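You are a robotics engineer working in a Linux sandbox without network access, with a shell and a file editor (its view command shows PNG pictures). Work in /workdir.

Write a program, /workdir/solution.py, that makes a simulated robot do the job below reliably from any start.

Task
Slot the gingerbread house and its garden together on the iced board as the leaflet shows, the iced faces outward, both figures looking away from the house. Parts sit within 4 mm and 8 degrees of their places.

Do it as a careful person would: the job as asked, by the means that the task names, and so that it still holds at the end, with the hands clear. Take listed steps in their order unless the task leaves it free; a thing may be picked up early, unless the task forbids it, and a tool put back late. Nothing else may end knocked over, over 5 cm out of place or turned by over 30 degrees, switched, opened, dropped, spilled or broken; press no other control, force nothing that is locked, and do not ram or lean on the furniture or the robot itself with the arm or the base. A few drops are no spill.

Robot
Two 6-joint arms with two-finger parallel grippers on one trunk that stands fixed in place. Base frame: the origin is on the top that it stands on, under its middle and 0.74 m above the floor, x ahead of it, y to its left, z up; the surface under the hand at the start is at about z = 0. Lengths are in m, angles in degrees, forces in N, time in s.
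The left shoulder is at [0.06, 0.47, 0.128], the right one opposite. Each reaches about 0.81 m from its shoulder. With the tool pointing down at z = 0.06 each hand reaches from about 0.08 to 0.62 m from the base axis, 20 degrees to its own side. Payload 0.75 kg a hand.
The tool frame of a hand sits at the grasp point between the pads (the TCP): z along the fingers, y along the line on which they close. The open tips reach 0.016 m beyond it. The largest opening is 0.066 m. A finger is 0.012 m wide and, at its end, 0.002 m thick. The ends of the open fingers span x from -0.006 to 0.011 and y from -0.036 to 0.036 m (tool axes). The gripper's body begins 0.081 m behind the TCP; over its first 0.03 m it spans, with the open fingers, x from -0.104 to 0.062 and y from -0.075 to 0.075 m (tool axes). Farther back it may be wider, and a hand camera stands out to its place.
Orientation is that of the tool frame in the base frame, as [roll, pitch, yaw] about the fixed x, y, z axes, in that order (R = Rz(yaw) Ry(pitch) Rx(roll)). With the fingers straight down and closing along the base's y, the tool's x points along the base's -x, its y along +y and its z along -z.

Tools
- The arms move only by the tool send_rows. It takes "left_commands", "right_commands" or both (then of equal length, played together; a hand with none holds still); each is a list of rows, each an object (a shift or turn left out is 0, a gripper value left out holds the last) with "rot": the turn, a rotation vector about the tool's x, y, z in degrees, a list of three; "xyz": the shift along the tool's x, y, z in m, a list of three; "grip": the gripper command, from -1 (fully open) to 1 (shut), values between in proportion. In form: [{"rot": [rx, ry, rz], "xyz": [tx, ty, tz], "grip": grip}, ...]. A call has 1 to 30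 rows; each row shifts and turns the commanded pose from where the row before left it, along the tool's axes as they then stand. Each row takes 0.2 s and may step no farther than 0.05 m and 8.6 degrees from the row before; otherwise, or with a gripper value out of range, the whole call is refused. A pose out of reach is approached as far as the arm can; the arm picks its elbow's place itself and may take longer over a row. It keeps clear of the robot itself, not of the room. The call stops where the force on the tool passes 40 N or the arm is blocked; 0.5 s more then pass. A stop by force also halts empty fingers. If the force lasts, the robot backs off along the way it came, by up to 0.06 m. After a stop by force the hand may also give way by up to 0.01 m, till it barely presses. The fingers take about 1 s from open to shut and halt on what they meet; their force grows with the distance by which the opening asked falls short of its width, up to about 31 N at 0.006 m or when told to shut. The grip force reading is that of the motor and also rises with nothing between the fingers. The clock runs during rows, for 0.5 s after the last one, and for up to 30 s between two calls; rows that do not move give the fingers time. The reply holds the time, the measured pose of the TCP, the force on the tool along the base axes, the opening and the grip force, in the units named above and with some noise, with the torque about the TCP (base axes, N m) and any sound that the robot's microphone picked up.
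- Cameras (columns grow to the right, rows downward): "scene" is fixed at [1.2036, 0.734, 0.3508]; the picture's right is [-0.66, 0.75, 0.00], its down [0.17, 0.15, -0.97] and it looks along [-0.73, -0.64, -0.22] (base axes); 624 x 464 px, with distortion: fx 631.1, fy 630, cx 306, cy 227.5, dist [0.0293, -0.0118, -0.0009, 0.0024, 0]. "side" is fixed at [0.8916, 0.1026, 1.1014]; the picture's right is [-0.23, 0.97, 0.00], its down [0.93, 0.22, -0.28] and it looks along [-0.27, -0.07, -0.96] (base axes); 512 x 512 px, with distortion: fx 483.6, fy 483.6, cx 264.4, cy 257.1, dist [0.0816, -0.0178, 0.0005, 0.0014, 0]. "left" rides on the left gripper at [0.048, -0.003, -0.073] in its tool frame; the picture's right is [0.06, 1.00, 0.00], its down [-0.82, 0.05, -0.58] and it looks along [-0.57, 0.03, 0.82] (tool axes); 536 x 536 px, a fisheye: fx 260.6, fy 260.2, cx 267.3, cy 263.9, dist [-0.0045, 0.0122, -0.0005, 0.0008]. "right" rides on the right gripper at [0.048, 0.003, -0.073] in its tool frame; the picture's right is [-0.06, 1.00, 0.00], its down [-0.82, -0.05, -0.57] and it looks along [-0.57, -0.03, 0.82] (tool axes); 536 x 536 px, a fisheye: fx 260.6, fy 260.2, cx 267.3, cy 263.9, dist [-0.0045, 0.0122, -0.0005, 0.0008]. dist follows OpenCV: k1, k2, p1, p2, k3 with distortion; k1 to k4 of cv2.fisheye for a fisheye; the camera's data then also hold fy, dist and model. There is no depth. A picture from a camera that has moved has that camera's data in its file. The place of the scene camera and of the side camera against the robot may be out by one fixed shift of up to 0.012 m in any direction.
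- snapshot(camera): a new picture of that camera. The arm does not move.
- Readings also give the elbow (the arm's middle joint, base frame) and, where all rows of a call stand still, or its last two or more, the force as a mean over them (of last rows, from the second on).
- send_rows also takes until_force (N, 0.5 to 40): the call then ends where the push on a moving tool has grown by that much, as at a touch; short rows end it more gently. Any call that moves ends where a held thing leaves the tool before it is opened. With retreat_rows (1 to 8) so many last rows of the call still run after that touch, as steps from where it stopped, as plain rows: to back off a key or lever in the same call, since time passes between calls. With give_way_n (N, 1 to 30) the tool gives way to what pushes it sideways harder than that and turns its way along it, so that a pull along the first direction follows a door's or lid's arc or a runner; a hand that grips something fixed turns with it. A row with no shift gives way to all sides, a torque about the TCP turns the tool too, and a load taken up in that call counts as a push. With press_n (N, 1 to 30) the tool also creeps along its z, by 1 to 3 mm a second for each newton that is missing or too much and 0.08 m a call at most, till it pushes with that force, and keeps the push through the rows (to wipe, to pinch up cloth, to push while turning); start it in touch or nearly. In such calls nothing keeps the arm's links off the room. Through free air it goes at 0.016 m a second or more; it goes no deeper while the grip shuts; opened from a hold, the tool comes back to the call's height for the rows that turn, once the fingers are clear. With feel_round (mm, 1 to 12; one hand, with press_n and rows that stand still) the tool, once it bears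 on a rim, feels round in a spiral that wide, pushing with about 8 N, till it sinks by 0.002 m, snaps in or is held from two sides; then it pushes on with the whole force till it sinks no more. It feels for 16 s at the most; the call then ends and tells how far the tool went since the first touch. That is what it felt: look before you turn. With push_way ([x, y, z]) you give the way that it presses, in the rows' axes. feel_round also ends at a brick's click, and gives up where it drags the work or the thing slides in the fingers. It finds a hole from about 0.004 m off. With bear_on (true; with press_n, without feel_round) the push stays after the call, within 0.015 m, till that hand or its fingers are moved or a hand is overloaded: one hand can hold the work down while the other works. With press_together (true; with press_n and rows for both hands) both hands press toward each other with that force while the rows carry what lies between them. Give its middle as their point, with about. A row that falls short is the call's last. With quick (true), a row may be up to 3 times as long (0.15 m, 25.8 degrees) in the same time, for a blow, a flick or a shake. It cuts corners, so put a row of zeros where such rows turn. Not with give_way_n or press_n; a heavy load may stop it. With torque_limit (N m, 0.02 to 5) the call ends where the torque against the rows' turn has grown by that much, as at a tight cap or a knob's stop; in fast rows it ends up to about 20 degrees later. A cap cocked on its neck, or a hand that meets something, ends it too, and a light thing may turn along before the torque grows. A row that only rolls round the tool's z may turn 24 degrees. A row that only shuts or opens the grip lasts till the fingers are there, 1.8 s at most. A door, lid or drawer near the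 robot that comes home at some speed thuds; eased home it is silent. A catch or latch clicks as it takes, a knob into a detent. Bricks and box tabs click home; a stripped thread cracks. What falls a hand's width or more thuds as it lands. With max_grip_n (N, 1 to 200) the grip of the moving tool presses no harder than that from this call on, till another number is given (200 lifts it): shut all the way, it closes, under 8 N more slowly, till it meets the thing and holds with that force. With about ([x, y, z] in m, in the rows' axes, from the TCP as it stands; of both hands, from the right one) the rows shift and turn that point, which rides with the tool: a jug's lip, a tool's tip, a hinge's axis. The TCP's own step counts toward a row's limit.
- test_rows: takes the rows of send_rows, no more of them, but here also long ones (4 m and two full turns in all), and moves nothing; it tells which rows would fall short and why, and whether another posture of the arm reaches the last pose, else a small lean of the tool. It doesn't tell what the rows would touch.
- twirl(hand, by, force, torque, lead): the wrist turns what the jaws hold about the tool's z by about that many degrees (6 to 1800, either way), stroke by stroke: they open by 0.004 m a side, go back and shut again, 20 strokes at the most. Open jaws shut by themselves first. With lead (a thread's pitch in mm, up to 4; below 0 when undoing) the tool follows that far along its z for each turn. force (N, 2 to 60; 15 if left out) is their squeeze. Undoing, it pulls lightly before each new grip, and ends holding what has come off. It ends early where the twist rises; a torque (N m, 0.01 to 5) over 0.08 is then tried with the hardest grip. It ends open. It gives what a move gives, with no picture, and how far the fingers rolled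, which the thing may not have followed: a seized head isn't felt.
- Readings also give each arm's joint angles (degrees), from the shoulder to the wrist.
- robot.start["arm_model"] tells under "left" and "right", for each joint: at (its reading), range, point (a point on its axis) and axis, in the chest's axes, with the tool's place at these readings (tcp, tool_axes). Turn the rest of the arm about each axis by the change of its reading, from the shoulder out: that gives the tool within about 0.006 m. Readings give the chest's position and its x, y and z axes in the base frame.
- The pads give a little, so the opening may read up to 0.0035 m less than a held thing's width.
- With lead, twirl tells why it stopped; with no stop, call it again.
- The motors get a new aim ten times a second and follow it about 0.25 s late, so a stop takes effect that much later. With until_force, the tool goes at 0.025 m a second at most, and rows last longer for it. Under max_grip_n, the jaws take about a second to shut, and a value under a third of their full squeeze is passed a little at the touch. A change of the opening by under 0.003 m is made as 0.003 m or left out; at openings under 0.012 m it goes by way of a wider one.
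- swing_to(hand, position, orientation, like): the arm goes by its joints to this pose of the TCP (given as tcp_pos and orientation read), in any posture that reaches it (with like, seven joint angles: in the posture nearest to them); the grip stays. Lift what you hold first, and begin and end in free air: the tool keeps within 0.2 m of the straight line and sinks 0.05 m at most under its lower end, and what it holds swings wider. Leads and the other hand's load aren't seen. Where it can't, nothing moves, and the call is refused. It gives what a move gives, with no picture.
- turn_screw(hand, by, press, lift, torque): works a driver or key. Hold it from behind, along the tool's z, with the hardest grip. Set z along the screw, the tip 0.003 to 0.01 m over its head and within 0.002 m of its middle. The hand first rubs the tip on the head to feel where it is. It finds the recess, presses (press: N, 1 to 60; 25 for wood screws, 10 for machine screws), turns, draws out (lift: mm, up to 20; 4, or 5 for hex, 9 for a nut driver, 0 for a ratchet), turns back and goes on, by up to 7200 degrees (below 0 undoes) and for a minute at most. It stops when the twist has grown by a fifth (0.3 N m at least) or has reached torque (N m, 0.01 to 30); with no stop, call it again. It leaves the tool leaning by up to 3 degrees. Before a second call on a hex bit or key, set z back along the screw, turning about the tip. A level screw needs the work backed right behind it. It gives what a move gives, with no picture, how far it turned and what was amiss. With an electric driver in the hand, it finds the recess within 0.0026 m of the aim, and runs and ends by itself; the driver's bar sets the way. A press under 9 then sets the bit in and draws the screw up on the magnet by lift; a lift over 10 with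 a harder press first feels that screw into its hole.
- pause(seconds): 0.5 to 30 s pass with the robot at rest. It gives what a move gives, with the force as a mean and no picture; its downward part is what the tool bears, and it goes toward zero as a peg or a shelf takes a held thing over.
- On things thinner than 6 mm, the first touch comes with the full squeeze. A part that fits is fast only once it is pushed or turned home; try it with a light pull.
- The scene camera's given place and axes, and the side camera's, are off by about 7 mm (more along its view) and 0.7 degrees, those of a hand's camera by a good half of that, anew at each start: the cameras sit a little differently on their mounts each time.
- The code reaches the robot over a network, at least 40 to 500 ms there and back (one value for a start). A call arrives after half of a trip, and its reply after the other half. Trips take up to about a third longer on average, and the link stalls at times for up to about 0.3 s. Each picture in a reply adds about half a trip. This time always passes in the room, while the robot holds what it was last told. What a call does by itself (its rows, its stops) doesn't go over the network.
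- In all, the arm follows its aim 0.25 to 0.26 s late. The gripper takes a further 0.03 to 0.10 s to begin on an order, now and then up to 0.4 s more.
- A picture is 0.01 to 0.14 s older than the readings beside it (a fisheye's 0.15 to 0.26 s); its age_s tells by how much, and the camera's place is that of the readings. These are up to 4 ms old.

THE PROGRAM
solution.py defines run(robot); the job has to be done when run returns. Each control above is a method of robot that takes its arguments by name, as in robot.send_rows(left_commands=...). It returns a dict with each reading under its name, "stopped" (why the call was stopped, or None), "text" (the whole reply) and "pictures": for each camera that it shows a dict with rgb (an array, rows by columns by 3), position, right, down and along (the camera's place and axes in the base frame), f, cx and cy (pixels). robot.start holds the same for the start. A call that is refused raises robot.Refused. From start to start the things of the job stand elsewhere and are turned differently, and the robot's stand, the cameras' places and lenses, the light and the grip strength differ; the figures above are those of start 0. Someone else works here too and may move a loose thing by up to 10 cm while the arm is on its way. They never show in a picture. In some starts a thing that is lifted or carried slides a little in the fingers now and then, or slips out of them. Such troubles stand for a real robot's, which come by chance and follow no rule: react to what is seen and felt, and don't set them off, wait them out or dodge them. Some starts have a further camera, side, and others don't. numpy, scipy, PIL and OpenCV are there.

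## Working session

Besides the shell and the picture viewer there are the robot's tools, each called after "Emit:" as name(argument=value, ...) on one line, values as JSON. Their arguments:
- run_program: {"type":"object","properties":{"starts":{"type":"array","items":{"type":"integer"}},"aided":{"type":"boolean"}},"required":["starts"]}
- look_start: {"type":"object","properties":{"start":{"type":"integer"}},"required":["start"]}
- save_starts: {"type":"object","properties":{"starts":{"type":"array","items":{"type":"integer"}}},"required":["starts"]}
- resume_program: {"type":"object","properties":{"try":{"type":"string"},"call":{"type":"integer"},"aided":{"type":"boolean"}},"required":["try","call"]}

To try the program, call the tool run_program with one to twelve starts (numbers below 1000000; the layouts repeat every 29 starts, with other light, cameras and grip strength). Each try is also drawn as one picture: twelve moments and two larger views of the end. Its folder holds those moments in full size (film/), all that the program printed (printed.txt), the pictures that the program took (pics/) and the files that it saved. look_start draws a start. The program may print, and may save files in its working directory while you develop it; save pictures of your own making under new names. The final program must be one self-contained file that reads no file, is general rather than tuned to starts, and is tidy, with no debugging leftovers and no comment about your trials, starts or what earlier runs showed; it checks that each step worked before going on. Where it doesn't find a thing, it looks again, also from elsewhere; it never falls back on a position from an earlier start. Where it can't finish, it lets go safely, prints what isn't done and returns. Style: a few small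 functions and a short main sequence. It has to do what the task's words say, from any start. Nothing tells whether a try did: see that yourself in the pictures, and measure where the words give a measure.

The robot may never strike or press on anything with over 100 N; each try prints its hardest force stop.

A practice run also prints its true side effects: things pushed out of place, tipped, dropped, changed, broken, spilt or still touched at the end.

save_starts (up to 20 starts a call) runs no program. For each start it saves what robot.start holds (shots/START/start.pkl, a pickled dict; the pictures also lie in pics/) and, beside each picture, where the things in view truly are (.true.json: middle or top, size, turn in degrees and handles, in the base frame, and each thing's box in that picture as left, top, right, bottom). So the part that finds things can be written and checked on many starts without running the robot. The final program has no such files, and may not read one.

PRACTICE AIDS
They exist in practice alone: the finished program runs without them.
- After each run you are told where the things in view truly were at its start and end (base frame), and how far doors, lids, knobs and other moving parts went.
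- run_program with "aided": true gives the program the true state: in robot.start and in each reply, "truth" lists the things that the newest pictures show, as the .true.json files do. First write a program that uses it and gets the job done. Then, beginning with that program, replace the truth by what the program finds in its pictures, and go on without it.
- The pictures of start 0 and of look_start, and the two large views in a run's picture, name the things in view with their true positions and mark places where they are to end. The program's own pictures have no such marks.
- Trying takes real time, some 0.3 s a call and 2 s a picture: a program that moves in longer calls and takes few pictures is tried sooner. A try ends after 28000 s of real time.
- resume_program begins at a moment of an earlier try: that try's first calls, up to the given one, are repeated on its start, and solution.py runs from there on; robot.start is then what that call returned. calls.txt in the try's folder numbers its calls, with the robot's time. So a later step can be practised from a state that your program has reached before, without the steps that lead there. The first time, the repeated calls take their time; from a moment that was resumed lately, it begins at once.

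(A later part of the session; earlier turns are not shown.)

View /workdir/w/scene.png

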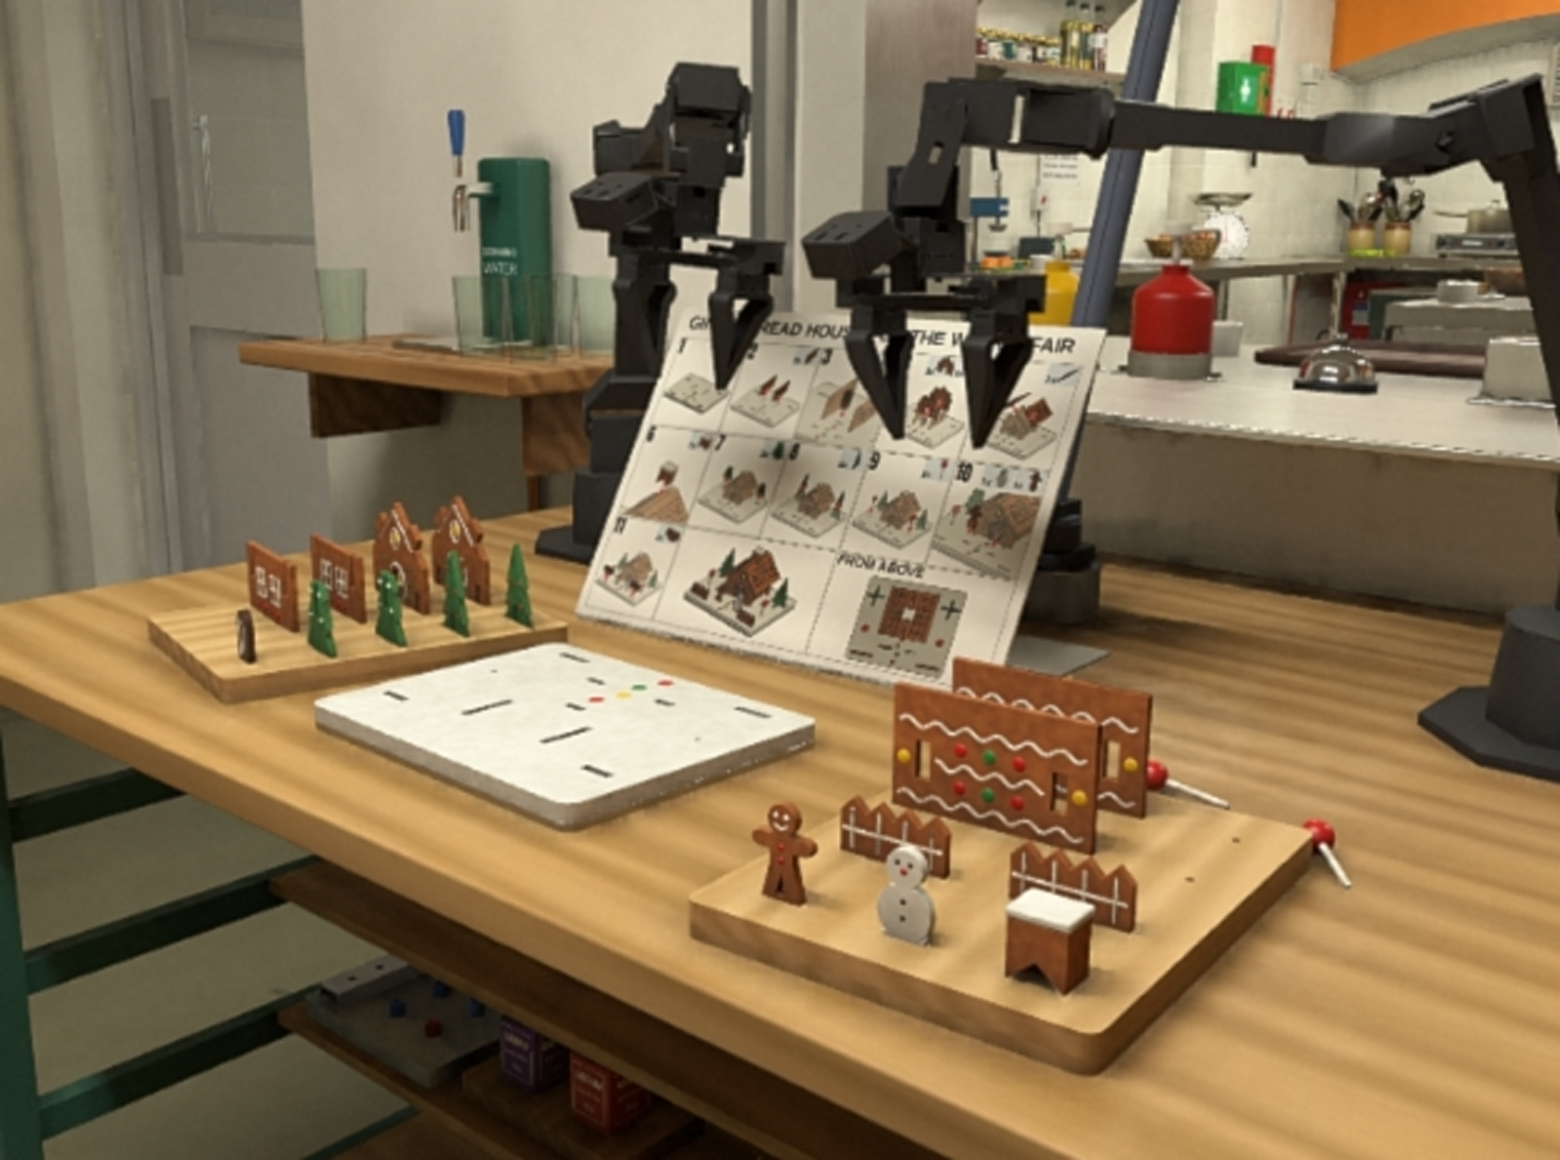

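View /workdir/w/side.png

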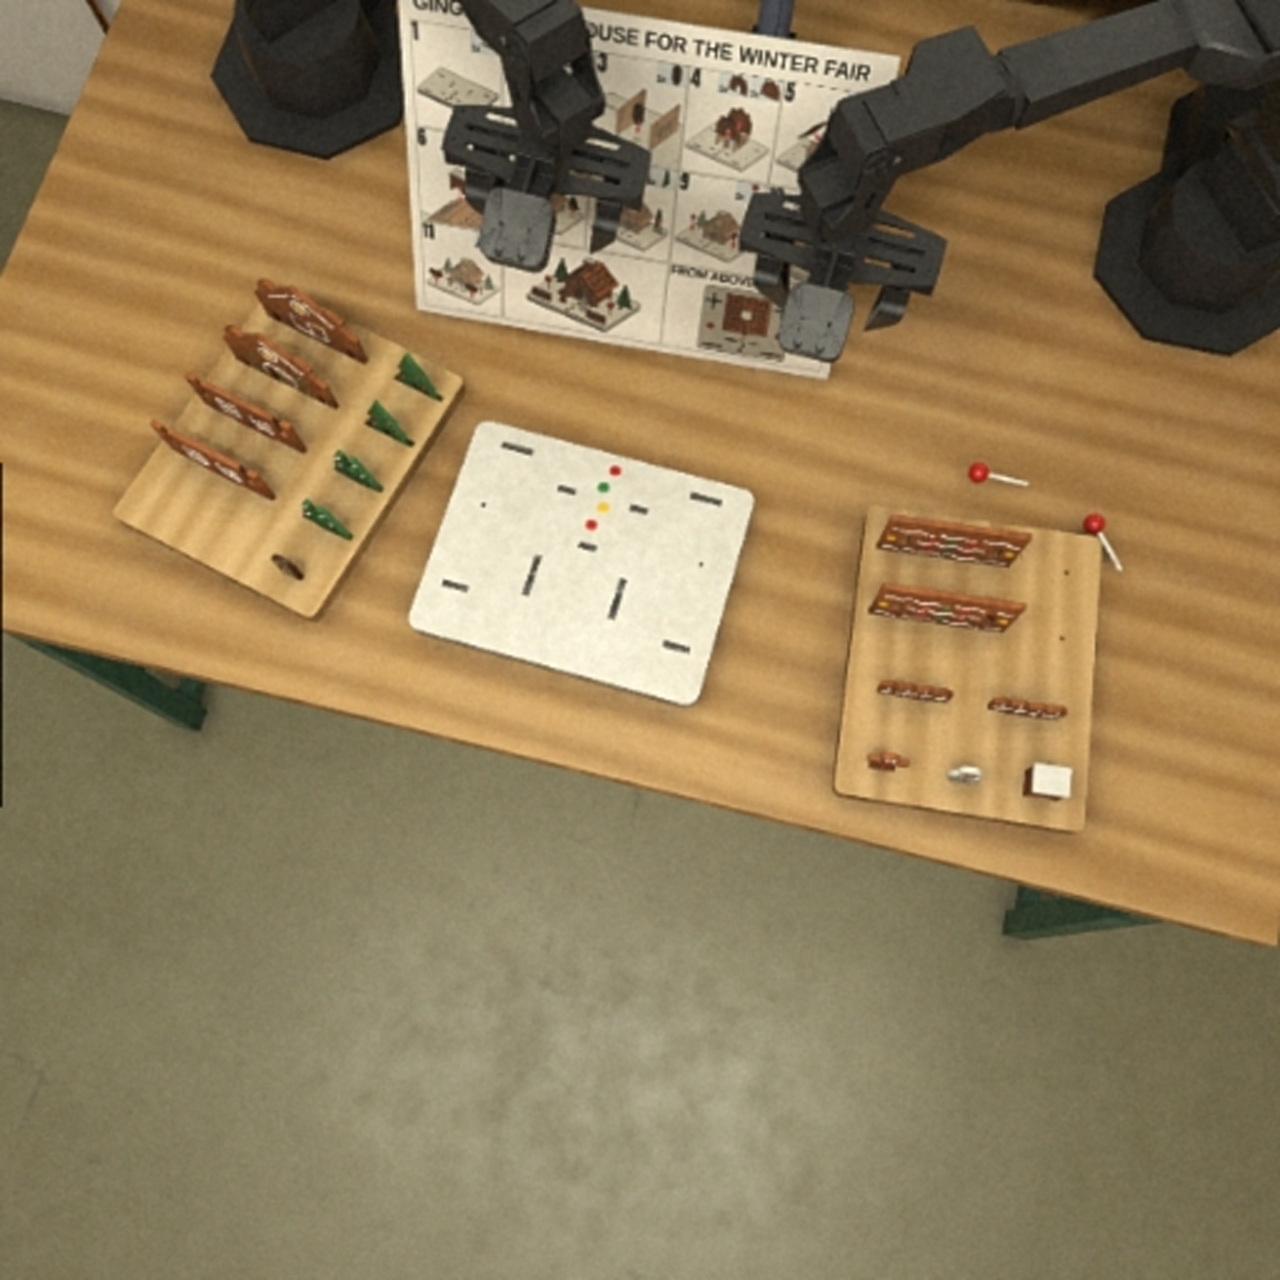

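View /workdir/w/right.png

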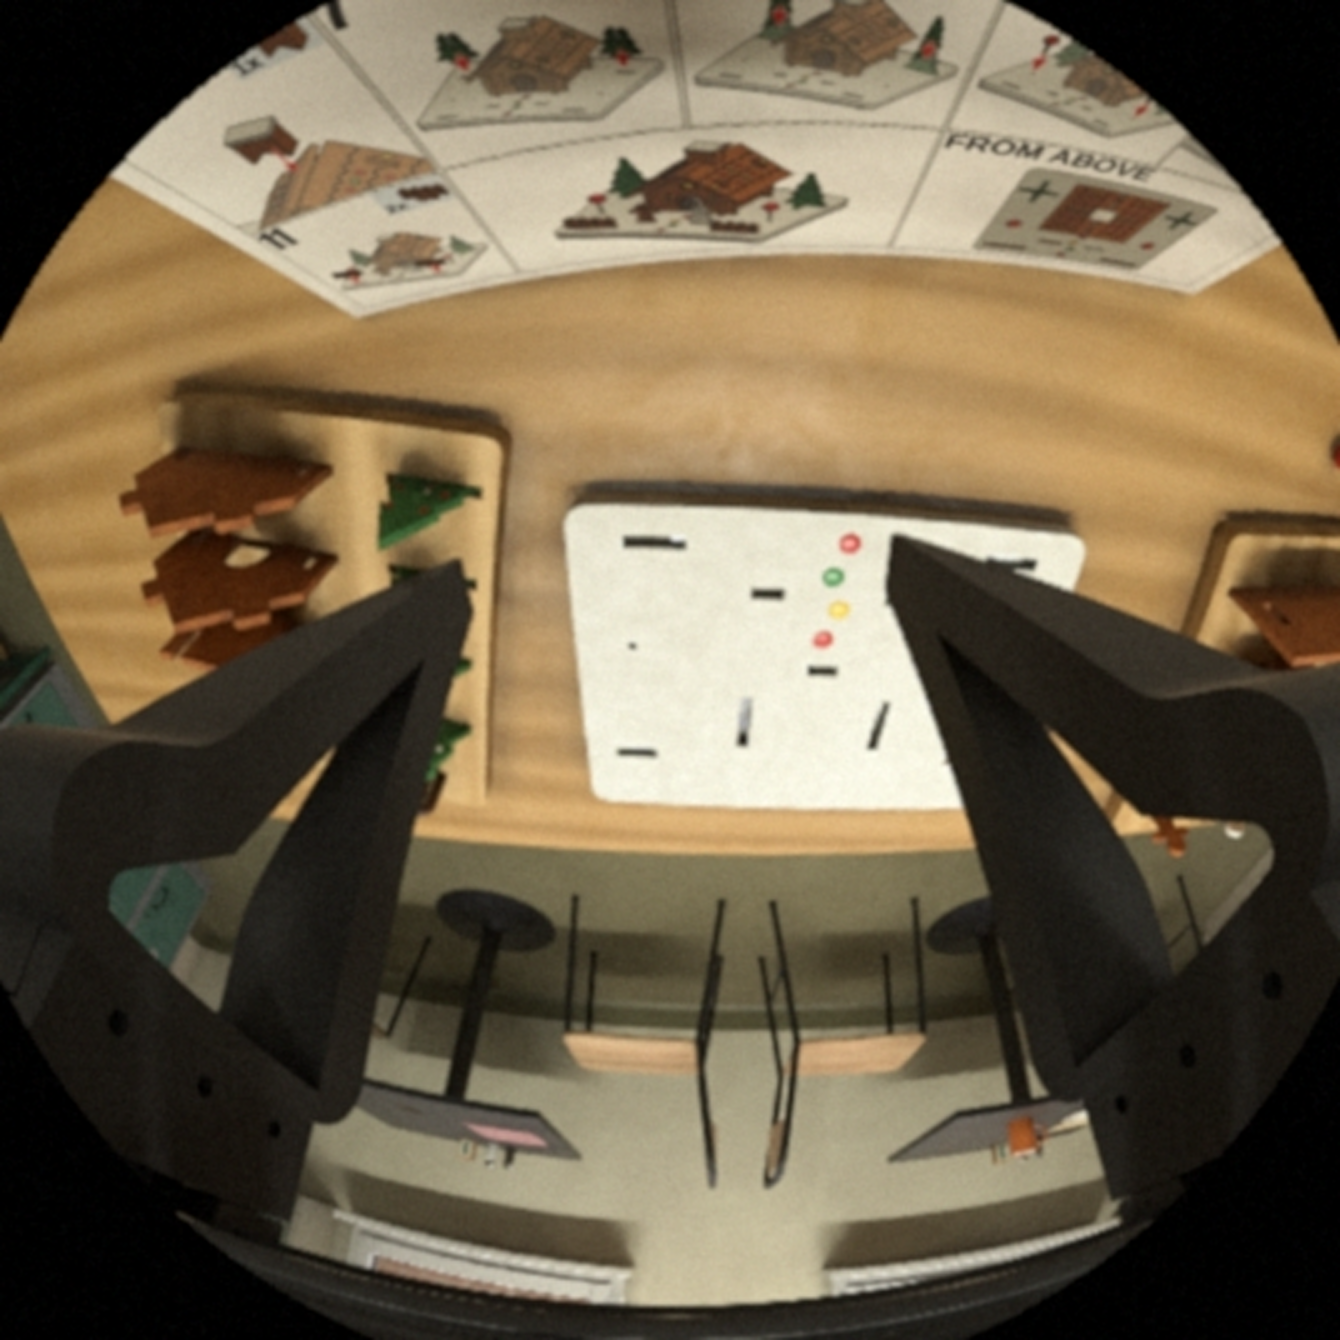

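```bash
cd /workdir; python3 - <<'E'
import json,glob,cv2,numpy as np,pickle,os
ims=[]
for s in range(29):
    T={}
    for f in glob.glob(f'/workdir/shots/{s}/pics/*.true.json'):
        for t in json.load(open(f))['things']:
            T.setdefault(t['name'],{})[tuple(t['centre'])]=t
    def g(n): 
        t=list(T[n].values())[0]; return f"{t['centre'][0]:.3f},{t['centre'][1]:.3f},{t['yaw']:.0f}"
    d=pickle.load(open(f'shots/{s}/start.pkl','rb'))
    print(s,'board',g('iced house board'),'| wg',g('window gable'),'| roof',g('gingerbread roof'),'| lol',g('red lollipop'), '| sc',d['pictures']['scene']['position'],d['pictures']['scene']['rgb'].shape[:2], 'side' in d['pictures'], set(T)-{'iced house board','window gable','gingerbread roof','red lollipop','chocolate door','door gable','gingerbread fence','gingerbread man','gingerbread wall','lower tree half','sugar snowman','upper tree half'}, d['left_tcp_pos'], d['chest position'])
    ims.append(cv2.resize(cv2.imread(f'shots/{s}/pics/000_side.png'),(330,330),interpolation=cv2.INTER_AREA))
ims.append(ims[0]*0)
cv2.imwrite('w/m.png',np.vstack([np.hstack(ims[i*6:i*6+6]) for i in range(5)]))
E
```

```text
0 board 0.527,-0.053,-92 | wg 0.369,-0.366,76 | roof 0.507,0.281,95 | lol 0.345,0.314,6 | sc [1.2036 0.734  0.3508] (464, 624) True set() [0.3349, 0.1153, 0.2153] [0.0, -0.0001, 0.1282]
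1 board 0.540,0.036,-100 | wg 0.359,-0.306,89 | roof 0.472,0.336,78 | lol 0.658,0.239,59 | sc [0.9089 1.1607 0.4488] (464, 624) True set() [0.2999, 0.7458, 0.2635] [-0.0001, -0.0002, 0.1279]
2 board 0.525,0.064,88 | wg 0.388,-0.299,98 | roof 0.506,0.353,80 | lol 0.647,0.487,89 | sc [1.2687 0.9437 0.5895] (464, 624) True set() [0.2884, 0.7531, 0.262] [-0.0, -0.0, 0.128]
3 board 0.473,0.002,165 | wg 0.325,-0.333,90 | roof 0.420,0.328,82 | lol 0.301,0.259,-173 | sc [ 0.9133 -1.0862  0.626 ] (464, 624) True set() [0.3722, 0.1898, 0.2151] [0.0002, 0.0001, 0.1279]
4 board 0.546,-0.048,9 | wg 0.362,-0.372,89 | roof 0.501,0.229,98 | lol 0.624,0.401,-89 | sc [ 0.8668 -0.8555  0.3753] (464, 624) True set() [0.341, 0.7009, 0.2045] [0.0001, -0.0001, 0.1279]
5 board 0.507,-0.025,18 | wg 0.398,-0.415,90 | roof 0.464,0.262,98 | lol 0.575,0.194,-73 | sc [ 1.2482 -0.6162  0.5537] (464, 624) True set() [0.3391, 0.7034, 0.2027] [-0.0001, 0.0, 0.1278]
6 board 0.517,0.031,-140 | wg 0.392,-0.318,92 | roof 0.456,0.331,90 | lol 0.506,0.483,-100 | sc [1.0426 1.1975 0.4019] (464, 624) True set() [0.3673, 0.2017, 0.2163] [-0.0, 0.0001, 0.1279]
7 board 0.515,0.039,72 | wg 0.362,-0.314,90 | roof 0.487,0.334,94 | lol 0.666,0.416,-179 | sc [ 1.421  -0.9102  0.5004] (464, 624) True set() [0.2352, 0.6739, 0.289] [-0.0002, 0.0001, 0.1281]
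8 board 0.529,-0.045,-46 | wg 0.363,-0.417,94 | roof 0.459,0.269,76 | lol 0.659,0.375,-104 | sc [1.331  1.2149 0.5605] (464, 624) True set() [0.3441, 0.6968, 0.2056] [-0.0001, -0.0001, 0.128]
9 board 0.529,0.062,-99 | wg 0.385,-0.292,94 | roof 0.477,0.343,103 | lol 0.379,0.485,-43 | sc [1.0901 0.798  0.5516] (464, 624) True set() [0.3682, 0.1994, 0.2159] [0.0, -0.0, 0.128]
10 board 0.547,0.022,72 | wg 0.357,-0.312,87 | roof 0.498,0.330,82 | lol 0.422,0.496,-66 | sc [1.3389 1.0811 0.517 ] (464, 624) True set() [0.3265, 0.1375, 0.2466] [-0.0, -0.0001, 0.1278]
11 board 0.508,0.020,-133 | wg 0.390,-0.335,86 | roof 0.463,0.293,93 | lol 0.651,0.443,-120 | sc [ 0.9271 -0.7547  0.4459] (464, 624) True set() [0.3726, 0.1903, 0.2161] [-0.0001, -0.0002, 0.128]
12 board 0.516,0.040,27 | wg 0.376,-0.313,92 | roof 0.469,0.334,92 | lol 0.362,0.290,-87 | sc [ 0.8702 -0.8094  0.3971] (464, 624) True set() [0.2949, 0.7434, 0.2691] [0.0001, -0.0002, 0.1281]
13 board 0.541,0.052,84 | wg 0.388,-0.317,95 | roof 0.485,0.337,88 | lol 0.348,0.384,-167 | sc [1.0453 1.2061 0.5445] (464, 624) True set() [0.3673, 0.2013, 0.2162] [0.0, 0.0001, 0.1281]
14 board 0.482,0.075,-103 | wg 0.370,-0.302,97 | roof 0.486,0.345,85 | lol 0.539,0.498,-68 | sc [0.9764 1.1652 0.3669] (464, 624) True set() [0.2857, 0.7558, 0.2262] [0.0, -0.0, 0.1282]
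15 board 0.502,0.075,9 | wg 0.369,-0.293,94 | roof 0.483,0.357,100 | lol 0.463,0.470,100 | sc [0.629  0.9116 0.5307] (464, 624) True set() [0.2965, 0.1942, 0.3026] [0.0002, -0.0001, 0.128]
16 board 0.480,-0.036,90 | wg 0.386,-0.404,103 | roof 0.472,0.218,97 | lol 0.323,0.356,98 | sc [ 0.7441 -0.9657  0.3545] (464, 624) True set() [0.3294, 0.1309, 0.2526] [0.0, 0.0001, 0.128]
17 board 0.448,0.063,86 | wg 0.373,-0.299,96 | roof 0.518,0.337,86 | lol 0.496,0.501,-64 | sc [1.1996 0.7554 0.3717] (464, 624) True set() [0.3742, 0.1882, 0.2149] [0.0001, -0.0001, 0.128]
18 board 0.509,0.086,-87 | wg 0.377,-0.318,93 | roof 0.500,0.370,98 | lol 0.356,0.438,32 | sc [1.232  0.9412 0.6119] (464, 624) True set() [0.2816, 0.758, 0.2043] [0.0001, 0.0, 0.1282]
19 board 0.500,0.079,-19 | wg 0.369,-0.299,83 | roof 0.501,0.366,99 | lol 0.378,0.391,-172 | sc [ 1.0331 -0.6511  0.514 ] (464, 624) True set() [0.3637, 0.2073, 0.2164] [-0.0, 0.0001, 0.128]
20 board 0.500,-0.095,3 | wg 0.373,-0.400,79 | roof 0.455,0.234,101 | lol 0.667,0.268,-173 | sc [0.9745 1.0163 0.5233] (464, 624) True set() [0.3529, 0.6856, 0.2001] [-0.0, -0.0, 0.1281]
21 board 0.517,0.051,-171 | wg 0.384,-0.308,102 | roof 0.470,0.335,90 | lol 0.665,0.473,-4 | sc [ 1.0455 -0.681   0.5398] (464, 624) True set() [0.2937, 0.7489, 0.2045] [0.0, 0.0, 0.128]
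22 board 0.461,0.015,-72 | wg 0.311,-0.348,89 | roof 0.411,0.281,88 | lol 0.301,0.400,-170 | sc [0.711  0.9312 0.3312] (464, 624) True set() [0.3256, 0.1393, 0.2163] [-0.0002, 0.0, 0.1281]
23 board 0.523,0.031,-121 | wg 0.364,-0.312,89 | roof 0.517,0.374,91 | lol 0.342,0.452,172 | sc [ 0.8682 -0.7745  0.5405] (464, 624) True set() [0.3427, 0.2402, 0.2508] [0.0001, -0.0, 0.128]
24 board 0.508,0.053,23 | wg 0.378,-0.287,81 | roof 0.516,0.361,96 | lol 0.341,0.419,10 | sc [1.1299 1.0974 0.4721] (464, 624) True set() [0.2873, 0.7556, 0.2511] [0.0001, -0.0, 0.128]
25 board 0.528,0.101,165 | wg 0.386,-0.290,85 | roof 0.462,0.362,96 | lol 0.661,0.390,7 | sc [0.9043 0.8824 0.5345] (464, 624) True set() [0.3483, 0.2324, 0.2506] [0.0, 0.0, 0.1281]
26 board 0.462,-0.021,95 | wg 0.337,-0.357,93 | roof 0.418,0.323,94 | lol 0.330,0.470,-95 | sc [0.8697 1.2562 0.5605] (464, 624) True set() [0.3195, 0.1542, 0.2787] [0.0, 0.0001, 0.1281]
27 board 0.505,0.094,0 | wg 0.375,-0.282,86 | roof 0.458,0.333,96 | lol 0.617,0.255,-126 | sc [ 0.7863 -0.7411  0.4958] (464, 624) True set() [0.3651, 0.2047, 0.2156] [0.0, 0.0, 0.128]
28 board 0.501,-0.070,-169 | wg 0.365,-0.387,84 | roof 0.479,0.282,85 | lol 0.667,0.240,-9 | sc [0.9033 1.4347 0.5981] (464, 624) True set() [0.3426, 0.7029, 0.2661] [0.0001, -0.0, 0.1279]
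```

View /workdir/w/m.png

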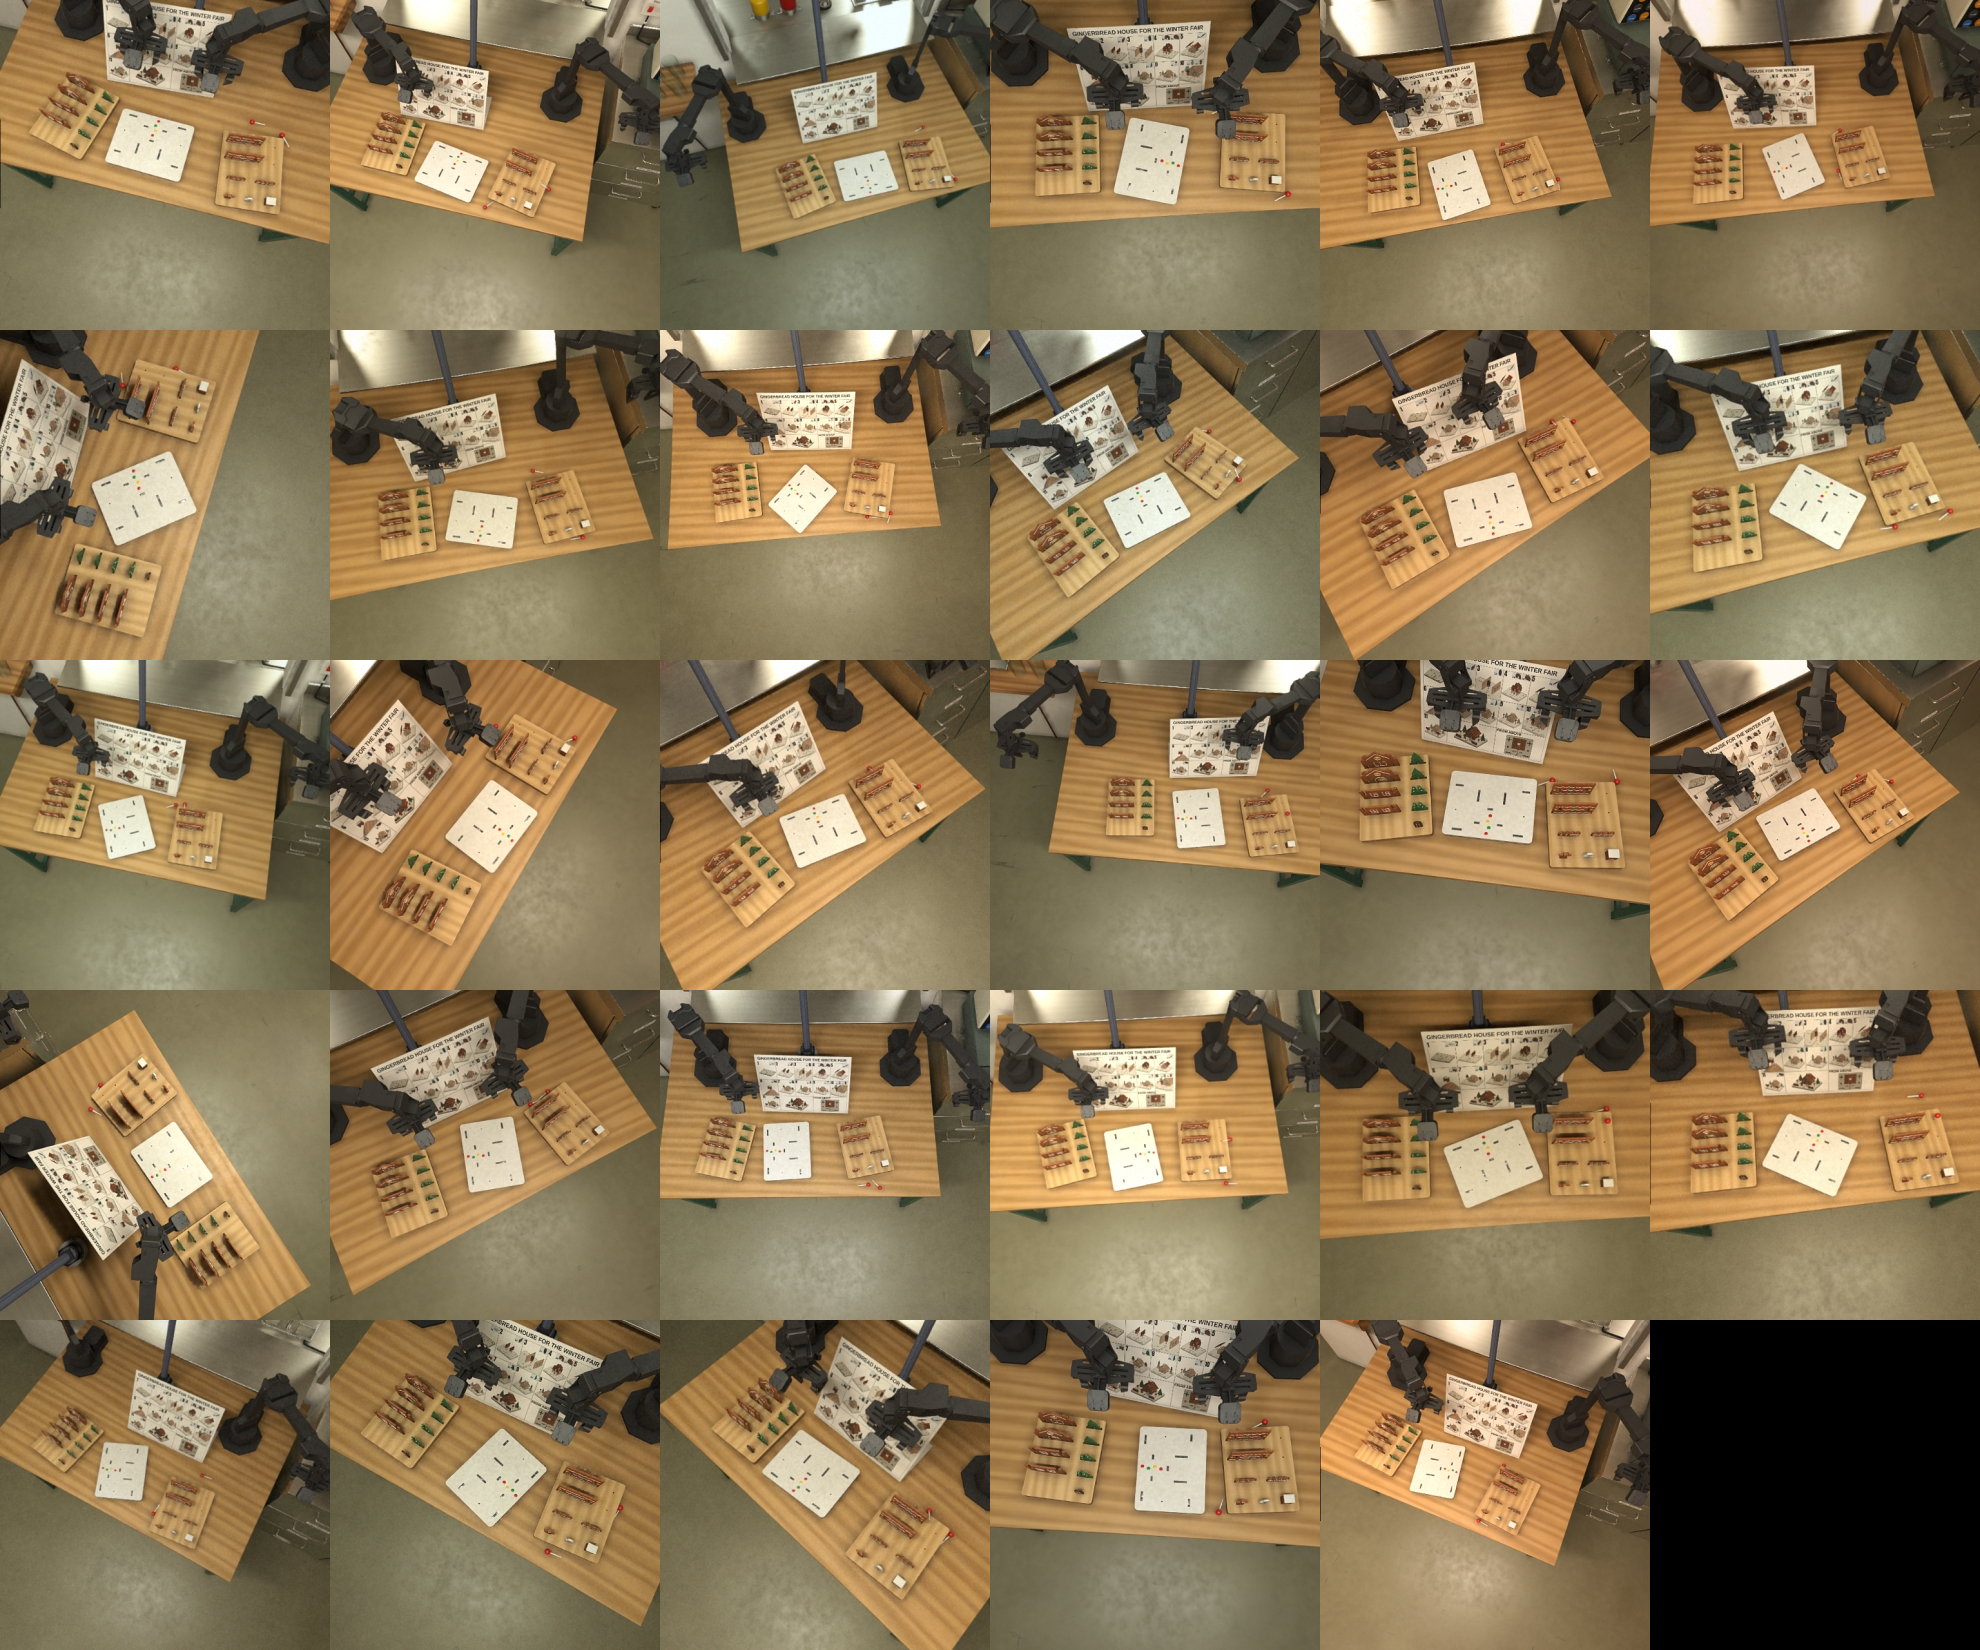

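```bash
cd /workdir; cat > solution.py <<'E'
import numpy as np, time, os, pickle
from scipy.spatial.transform import Rotation as Rot

def pose(r,h):
    T=np.eye(4); T[:3,:3]=Rot.from_euler('xyz',r[h+'_orientation'],degrees=True).as_matrix(); T[:3,3]=r[h+'_tcp_pos']; return T
def rows_to(A,B,step=0.03,ang=8):
    rv=Rot.from_matrix(A[:3,:3].T@B[:3,:3]).as_rotvec()
    n=int(max(1,np.ceil(np.linalg.norm(B[:3,3]-A[:3,3])/step),np.ceil(np.degrees(np.linalg.norm(rv))/ang)))
    d=(B[:3,3]-A[:3,3])/n; R=A[:3,:3].copy(); out=[]
    for i in range(n):
        out.append({'xyz':(R.T@d).tolist(),'rot':np.degrees(rv/n).tolist()}); R=R@Rot.from_rotvec(rv/n).as_matrix()
    return out
def mk(p,rpy):
    T=np.eye(4); T[:3,:3]=Rot.from_euler('xyz',rpy,degrees=True).as_matrix(); T[:3,3]=p; return T
def run(robot):
    print(os.getcwd(), os.listdir('.'), os.path.exists('/workdir/shots'))
    r=robot.start
    print(list(r.keys()))
    def show(r,h,tag=''):
        print(tag,r['time_s'],r[h+'_tcp_pos'],r[h+'_orientation'],r[h+'_contact_force'],r[h+'_joint angles'],r['stopped'],list(r.get('pictures',{})))
    for i in range(2):
        t=time.time(); r=robot.send_rows(right_commands=[{}]); show(r,'right','zero %.2f'%(time.time()-t))
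    print(r['text'])
    for i in range(6):
        r=robot.send_rows(right_commands=[{'xyz':[-0.001,0,0]}]); show(r,'right','x+1mm')
    for i in range(6):
        r=robot.send_rows(right_commands=[{'xyz':[0.001,0,0]}]); show(r,'right','x-1mm')
    r=robot.send_rows(left_commands=rows_to(pose(r,'left'),mk([0.35,0.4,0.25],[180,0,180]))); show(r,'left')
    r=robot.send_rows(right_commands=rows_to(pose(r,'right'),mk([0.38,-0.12,0.25],[180,0,180]))); show(r,'right')
    r=robot.send_rows(right_commands=[{'rot':[0,0,-20]}]*9); show(r,'right')
    t=time.time(); s=robot.snapshot(camera='right'); print(time.time()-t, s['text'], list(s.keys()))
    for p in ([0.30,-0.12,0.22],[0.30,0.0,0.22],[0.30,0.08,0.22],[0.33,0.08,0.12],[0.33,0.0,0.12],[0.33,-0.12,0.12]):
        r=robot.send_rows(right_commands=rows_to(pose(r,'right'),mk(p,[180,20,0]))); show(r,'right')
        s=robot.snapshot(camera='right')
    s=robot.snapshot(camera='scene')
    print(robot.test_rows(right_commands=[{'xyz':[0.6,0,0]}])['text'])
    open('test.txt','w').write('hi')
E
```

```text
(no output)
```

Emit:
run_program(starts=[0], aided=true)

```text
start 0: the program ran to its end; ended at 25 s after 32 calls; force stops 0; side effects: none; picture: runs/003_start0/film.png
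truly, at the start (base frame, m): iced house board middle [0.527, -0.053, 0.009], turned -92.0 degrees; chocolate door middle [0.609, -0.312, 0.035], turned 76.0 degrees; door gable middle [0.422, -0.379, 0.058], turned 76.0 degrees; window gable middle [0.369, -0.366, 0.058], turned 76.0 degrees; gingerbread man middle [0.654, 0.259, 0.04], turned 95.0 degrees; sugar snowman middle [0.648, 0.329, 0.038], turned 95.0 degrees; gingerbread wall middle [0.476, -0.393, 0.043], turned 76.0 degrees; lower tree half middle [0.503, -0.281, 0.042], turned 76.0 degrees; upper tree half middle [0.45, -0.268, 0.047], turned 76.0 degrees; gingerbread fence middle [0.583, 0.273, 0.031], turned 95.0 degrees; gingerbread wall middle [0.529, -0.406, 0.043], turned 76.0 degrees; lower tree half middle [0.557, -0.294, 0.042], turned 76.0 degrees; upper tree half middle [0.396, -0.255, 0.047], turned 76.0 degrees; gingerbread fence middle [0.574, 0.372, 0.031], turned 95.0 degrees; gingerbread roof middle [0.507, 0.281, 0.05], turned 95.0 degrees; red lollipop middle [0.345, 0.314, 0.007], turned 6.0 degrees
truly, at the end (base frame, m): iced house board middle [0.527, -0.053, 0.009], turned -92.0 degrees; chocolate door middle [0.609, -0.312, 0.035], turned 76.0 degrees; door gable middle [0.422, -0.379, 0.058], turned 76.0 degrees; window gable middle [0.369, -0.366, 0.058], turned 76.0 degrees; gingerbread man middle [0.654, 0.259, 0.04], turned 95.0 degrees; sugar snowman middle [0.648, 0.329, 0.038], turned 95.0 degrees; gingerbread wall middle [0.476, -0.393, 0.043], turned 76.0 degrees; lower tree half middle [0.503, -0.281, 0.042], turned 76.0 degrees; upper tree half middle [0.45, -0.268, 0.047], turned 76.0 degrees; gingerbread fence middle [0.583, 0.273, 0.031], turned 95.0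 degrees; gingerbread wall middle [0.529, -0.406, 0.043], turned 76.0 degrees; lower tree half middle [0.557, -0.294, 0.042], turned 76.0 degrees; upper tree half middle [0.396, -0.255, 0.047], turned 76.0 degrees; gingerbread fence middle [0.574, 0.372, 0.031], turned 95.0 degrees; gingerbread roof middle [0.507, 0.281, 0.05], turned 95.0 degrees; red lollipop middle [0.345, 0.314, 0.007], turned 6.0 degrees
0] [51.9, 18.1, 0.0, 63.7, 0.0, 98.8, 51.8] None []
x+1mm 4.8 [0.3351, -0.1198, 0.2396] [-179.8, -0.2, -179.9] [-9.6, -10.2, -8.4] [51.9, 18.1, 0.0, 63.4, 0.0, 98.8, 51.7] None []
x+1mm 5.5 [0.336, -0.1196, 0.241] [-180.0, 0.0, -179.9] [-9.8, -11.2, -8.4] [51.8, 18.1, 0.0, 63.1, 0.0, 98.9, 51.6] None []
x+1mm 6.3 [0.3367, -0.12, 0.2414] [-180.0, 0.0, -179.9] [-7.9, -10.1, -6.0] [51.7, 18.1, 0.0, 63.0, 0.0, 98.9, 51.5] None []
x-1mm 7.1 [0.3368, -0.12, 0.2414] [-180.0, 0.0, -179.9] [-3.5, -2.9, -2.0] [51.7, 18.1, 0.0, 63.0, 0.0, 98.9, 51.5] None []
x-1mm 8.1 [0.3368, -0.12, 0.2414] [-180.0, 0.0, -179.9] [-3.8, -6.2, -3.6] [51.7, 18.1, 0.0, 63.0, 0.0, 98.9, 51.5] None []
x-1mm 8.9 [0.3366, -0.1198, 0.2413] [-180.0, 0.0, -179.9] [1.0, 0.6, 1.5] [51.7, 18.1, 0.0, 63.0, 0.0, 99.0, 51.5] None []
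x-1mm 9.7 [0.3358, -0.1198, 0.2404] [-179.8, -0.1, -179.8] [4.7, 5.9, 5.5] [51.8, 18.1, 0.0, 63.1, 0.0, 99.0, 51.6] None []
x-1mm 10.5 [0.3351, -0.12, 0.2394] [-179.7, -0.2, -179.8] [7.0, 6.5, 5.8] [51.9, 18.1, 0.0, 63.3, 0.0, 98.9, 51.6] None []
x-1mm 11.3 [0.334, -0.1202, 0.2376] [-179.5, -0.4, -179.8] [7.6, 7.2, 6.6] [51.9, 18.1, 0.0, 63.7, 0.0, 98.9, 51.7] None []
 13.9 [0.3524, 0.3981, 0.249] [-179.4, -0.6, -180.0] [10.1, -2.5, 4.8] [13.4, -10.7, 0.0, 97.8, 0.7, 93.4, 13.4] None []
 15.0 [0.3768, -0.1201, 0.255] [179.5, 0.1, 179.7] [-13.9, -14.9, -10.2] [47.7, 25.1, 0.0, 49.3, 0.3, 105.1, 48.0] None []
 17.4 [0.3784, -0.1202, 0.2555] [-179.4, -0.2, -0.7] [2.8, 2.2, 4.7] [47.6, 25.4, 0.0, 48.8, 0.2, 105.2, -131.7] None []
1.0824055671691895 taken ['stopped', 'text', 'taken', 'truth', 'pictures']
 18.7 [0.3069, -0.1178, 0.206] [178.7, 20.5, 0.1] [14.3, 15.5, 2.8] [48.4, 24.3, 0.0, 62.6, 14.9, 107.4, -129.3] None []
 20.3 [0.2969, -0.0348, 0.2504] [-176.6, 18.0, 0.9] [-11.8, -17.2, 0.9] [54.9, 46.0, 0.0, 14.7, 20.4, 125.5, -114.5] None []
 21.2 [0.2981, -0.0335, 0.2464] [-177.0, 18.2, 0.6] [-9.0, -14.7, 1.2] [54.9, 46.5, 0.0, 14.6, 20.4, 125.4, -114.4] None []
 22.2 [0.2957, -0.0256, 0.2204] [-179.5, 19.7, 0.2] [-4.3, -7.0, -2.0] [55.6, 49.7, 0.0, 14.2, 20.2, 125.4, -114.1] None []
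 23.8 [0.3275, -0.0014, 0.1209] [179.6, 20.4, -0.1] [-3.5, -4.1, 2.3] [54.3, 60.8, 0.0, 12.7, 18.4, 117.8, -118.7] None []
 24.7 [0.3286, -0.0036, 0.1056] [178.4, 21.3, -0.3] [6.0, 7.1, -0.3] [54.1, 59.1, 0.0, 19.3, 17.8, 114.6, -120.3] None []
right hand would fall short: row 1 (row 1: the arm is stretched; short by 0.593 m and 0.0 degrees; no clear posture reaches the last pose from here)
```

```bash
cd /workdir; ls runs/003_start0 runs/003_start0/*/; head -c 3500 runs/003_start0/printed.txt; head -20 runs/003_start0/calls.txt; python3 -c "
import cv2,glob,numpy as np
fs=sorted(glob.glob('runs/003_start0/pics/*right.png'))[1:]
ims=[cv2.imread(f) for f in fs]
while len(ims)%4: ims.append(ims[0]*0)
cv2.imwrite('w/m.png',np.vstack([np.hstack(ims[i:i+4]) for i in range(0,len(ims),4)]))"
```

```text
runs/003_start0:
calls.txt
film
film.png
pics
printed.txt
solution.py
test.txt

runs/003_start0/film/:
00_0s.png
01_6s.png
02_6s.png
03_11s.png
04_11s.png
05_17s.png
06_17s.png
07_24s.png
08_24s.png
09_25s.png
10_25s.png
11_25s.png

runs/003_start0/pics/:
000_left.json
000_left.png
000_right.json
000_right.png
000_scene.json
000_scene.png
000_side.json
000_side.png
021_right.json
021_right.png
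023_right.json
023_right.png
025_right.json
025_right.png
027_right.json
027_right.png
029_right.json
029_right.png
032_right.json
032_right.png
034_right.json
034_right.png
035_scene.json
035_scene.png
/workdir/runs/003_start0 ['.link', 'solution.py', 'printed.txt', 'pics'] True
['stopped', 'text', 'time_s', 'left_tcp_pos', 'left_orientation', 'left_contact_force', 'left_torque', 'left_width', 'left_finger_force', 'left_joint angles', 'left_elbow', 'right_tcp_pos', 'right_orientation', 'right_contact_force', 'right_torque', 'right_width', 'right_finger_force', 'right_joint angles', 'right_elbow', 'chest position', 'chest axes', 'truth', 'pictures', 'arm_model']
zero 0.28 0.8 [0.3334, -0.1197, 0.2378] [-179.5, -0.4, -179.9] [6.3, 7.4, 7.4] [52.0, 18.1, 0.0, 63.7, 0.0, 98.9, 51.9] None []
zero 0.24 1.6 [0.3333, -0.1197, 0.2376] [-179.5, -0.4, -179.9] [6.2, 6.8, 5.8] [52.0, 18.1, 0.0, 63.8, 0.0, 98.8, 51.9] None []
time_s: 1.6
left_tcp_pos: [0.335, 0.115, 0.2152]
left_orientation: [179.4, -0.4, -180.0]
left_contact_force: [2.7, -4.5, 3.2]
left_mean force: [3.74, -4.02, 3.66]
left_torque: [0.2, 0.23, -0.02]
left_width: 0.0659
left_finger_force: 0.1
left_joint angles: [52.2, 18.7, 0.0, 67.2, 0.0, 94.9, 52.2]
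left_elbow: [0.1531, 0.3491, 0.3929]
right_tcp_pos: [0.3333, -0.1197, 0.2376]
right_orientation: [-179.5, -0.4, -179.9]
right_contact_force: [6.2, 6.8, 5.8]
right_mean force: [6.02, 7.19, 6.5]
right_torque: [-0.22, 0.31, 0.02]
right_width: 0.0659
right_finger_force: 0.1
right_joint angles: [52.0, 18.1, 0.0, 63.8, 0.0, 98.8, 51.9]
right_elbow: [0.1519, -0.352, 0.395]
right joints allow a turn about the tool's z of: [120.0, -220.0]
chest position: [0.0, -0.0001, 0.1282]
chest axes: [[1.0, 0.0, 0.0], [0.0, 1.0, 0.0], [0.0, 0.0, 1.0]]
x+1mm 2.4 [0.3333, -0.1197, 0.2376] [-179.5, -0.4, -179.9] [1.0, 2.5, 2.7] [52.0, 18.1, 0.0, 63.8, 0.0, 98.8, 51.9] None []
x+1mm 3.2 [0.3334, -0.1197, 0.2376] [-179.5, -0.4, -179.9] [-3.1, -4.7, -4.2] [52.0, 18.1, 0.0, 63.8, 0.0, 98.8, 51.9] None []
x+1mm 4.0 [0.334, -0.1199, 0.238] [-179.6, -0.3, -179.9] [-8.1, -10.2, -7.0] [51.9, 18.1, 0.0, 63.7, 0.0, 98.8, 51.8] None []
x+1mm 4.8 [0.3351, -0.1198, 0.2396] [-179.8, -0.2, -179.9] [-9.6, -10.2, -8.4] [51.9, 18.1, 0.0, 63.4, 0.0, 98.8, 51.7] None []
x+1mm 5.5 [0.336, -0.1196, 0.241] [-180.0, 0.0, -179.9] [-9.8, -11.2, -8.4] [51.8, 18.1, 0.0, 63.1, 0.0, 98.9, 51.6] None []
x+1mm 6.3 [0.3367, -0.12, 0.2414] [-180.0, 0.0, -179.9] [-7.9, -10.1, -6.0] [51.7, 18.1, 0.0, 63.0, 0.0, 98.9, 51.5] None []
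x-1mm 7.1 [0.3368, -0.12, 0.2414] [-180.0, 0.0, -179.9] [-3.5, -2.9, -2.0] [51.7, 18.1, 0.0, 63.0, 0.0, 98.9, 51.5] None []
x-1mm 8.1 [0.3368, -0.12, 0.2414] [-180.0, 0.0, -179.9] [-3.8, -6.2, -3.6] [51.7, 18.1, 0.0, 63.0, 0.0, 98.9, 51.5] None []
x-1mm 8.9 [0.3366, -0.1198, 0.2413] [-180.0, 0.0, -179.9] [1.0, 0.6, 1.5] [51.7, 18.1, 0.0, 63.0, 0.0, 99.0, 51.5] None []
x-1mm 9.7 [0.3358, -0.1198, 0.2404] [-179.8, -0.1, -179.8] [4.7, 5.9, 5.5] [51.8, 18.1, 0.0, 63.1, 0.0, 99.0, 51.6] None []
x-1mm 10.5 [0.3351, -0.12, 0.2394] [-179.7, -0.2, -179.8] [7.0, 6.5, 5.8] [51.9, 18.1, 0.0, 63.3, 0.0, 98.9, 51.6] None []
x-1mm 11.3 [0.334, -0.1202, 0.2376] [-179.5, -0.4, -179.8] [7.6, 7.2, 6.6] [51.9, 18.1, 0.0, 63.7, 0.0, 98.9, 51.7] None []
 13.9 [0.3524, 0.3981, 0.249] [-179.4, -0.6, -180.0] [10.1, -2.5, 4.8] [13.4, -10.7, 0.0, 97.8, 0.7, 93.4, 13.4] None []
 15.0 [0.3768, -0.1201, 0.255] [179.5, 0.1, 179.7] [-13.9, -14.9, -10.2] [47.7, 25.1, 0.0, 49.3, 0.3, 105.1, 48.0] None []
 17.4 [0.3784, -0.1202, 0.2555] [-179.4, -0.2, -0.7] [2.8, 2.2, 4.7] [47.6, 25.4, 0.0, 48.8, 0.2, 105.2, -131.7] None []
1.0824055671691895 taken ['stopped', 'text', 'taken', 'truth', 'pictures']
 18.71 0.8 s send_rows
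2 1.6 s send_rows
3 2.4 s send_rows
4 3.2 s send_rows
5 4.0 s send_rows
6 4.8 s send_rows
7 5.5 s send_rows
8 6.3 s send_rows
9 7.1 s send_rows
10 8.1 s send_rows
11 8.9 s send_rows
12 9.7 s send_rows
13 10.5 s send_rows
14 11.3 s send_rows
15 13.9 s send_rows
16 15.0 s send_rows
17 17.4 s send_rows
18 17.5 s snapshot
19 18.7 s send_rows
20 18.8 s snapshot
```

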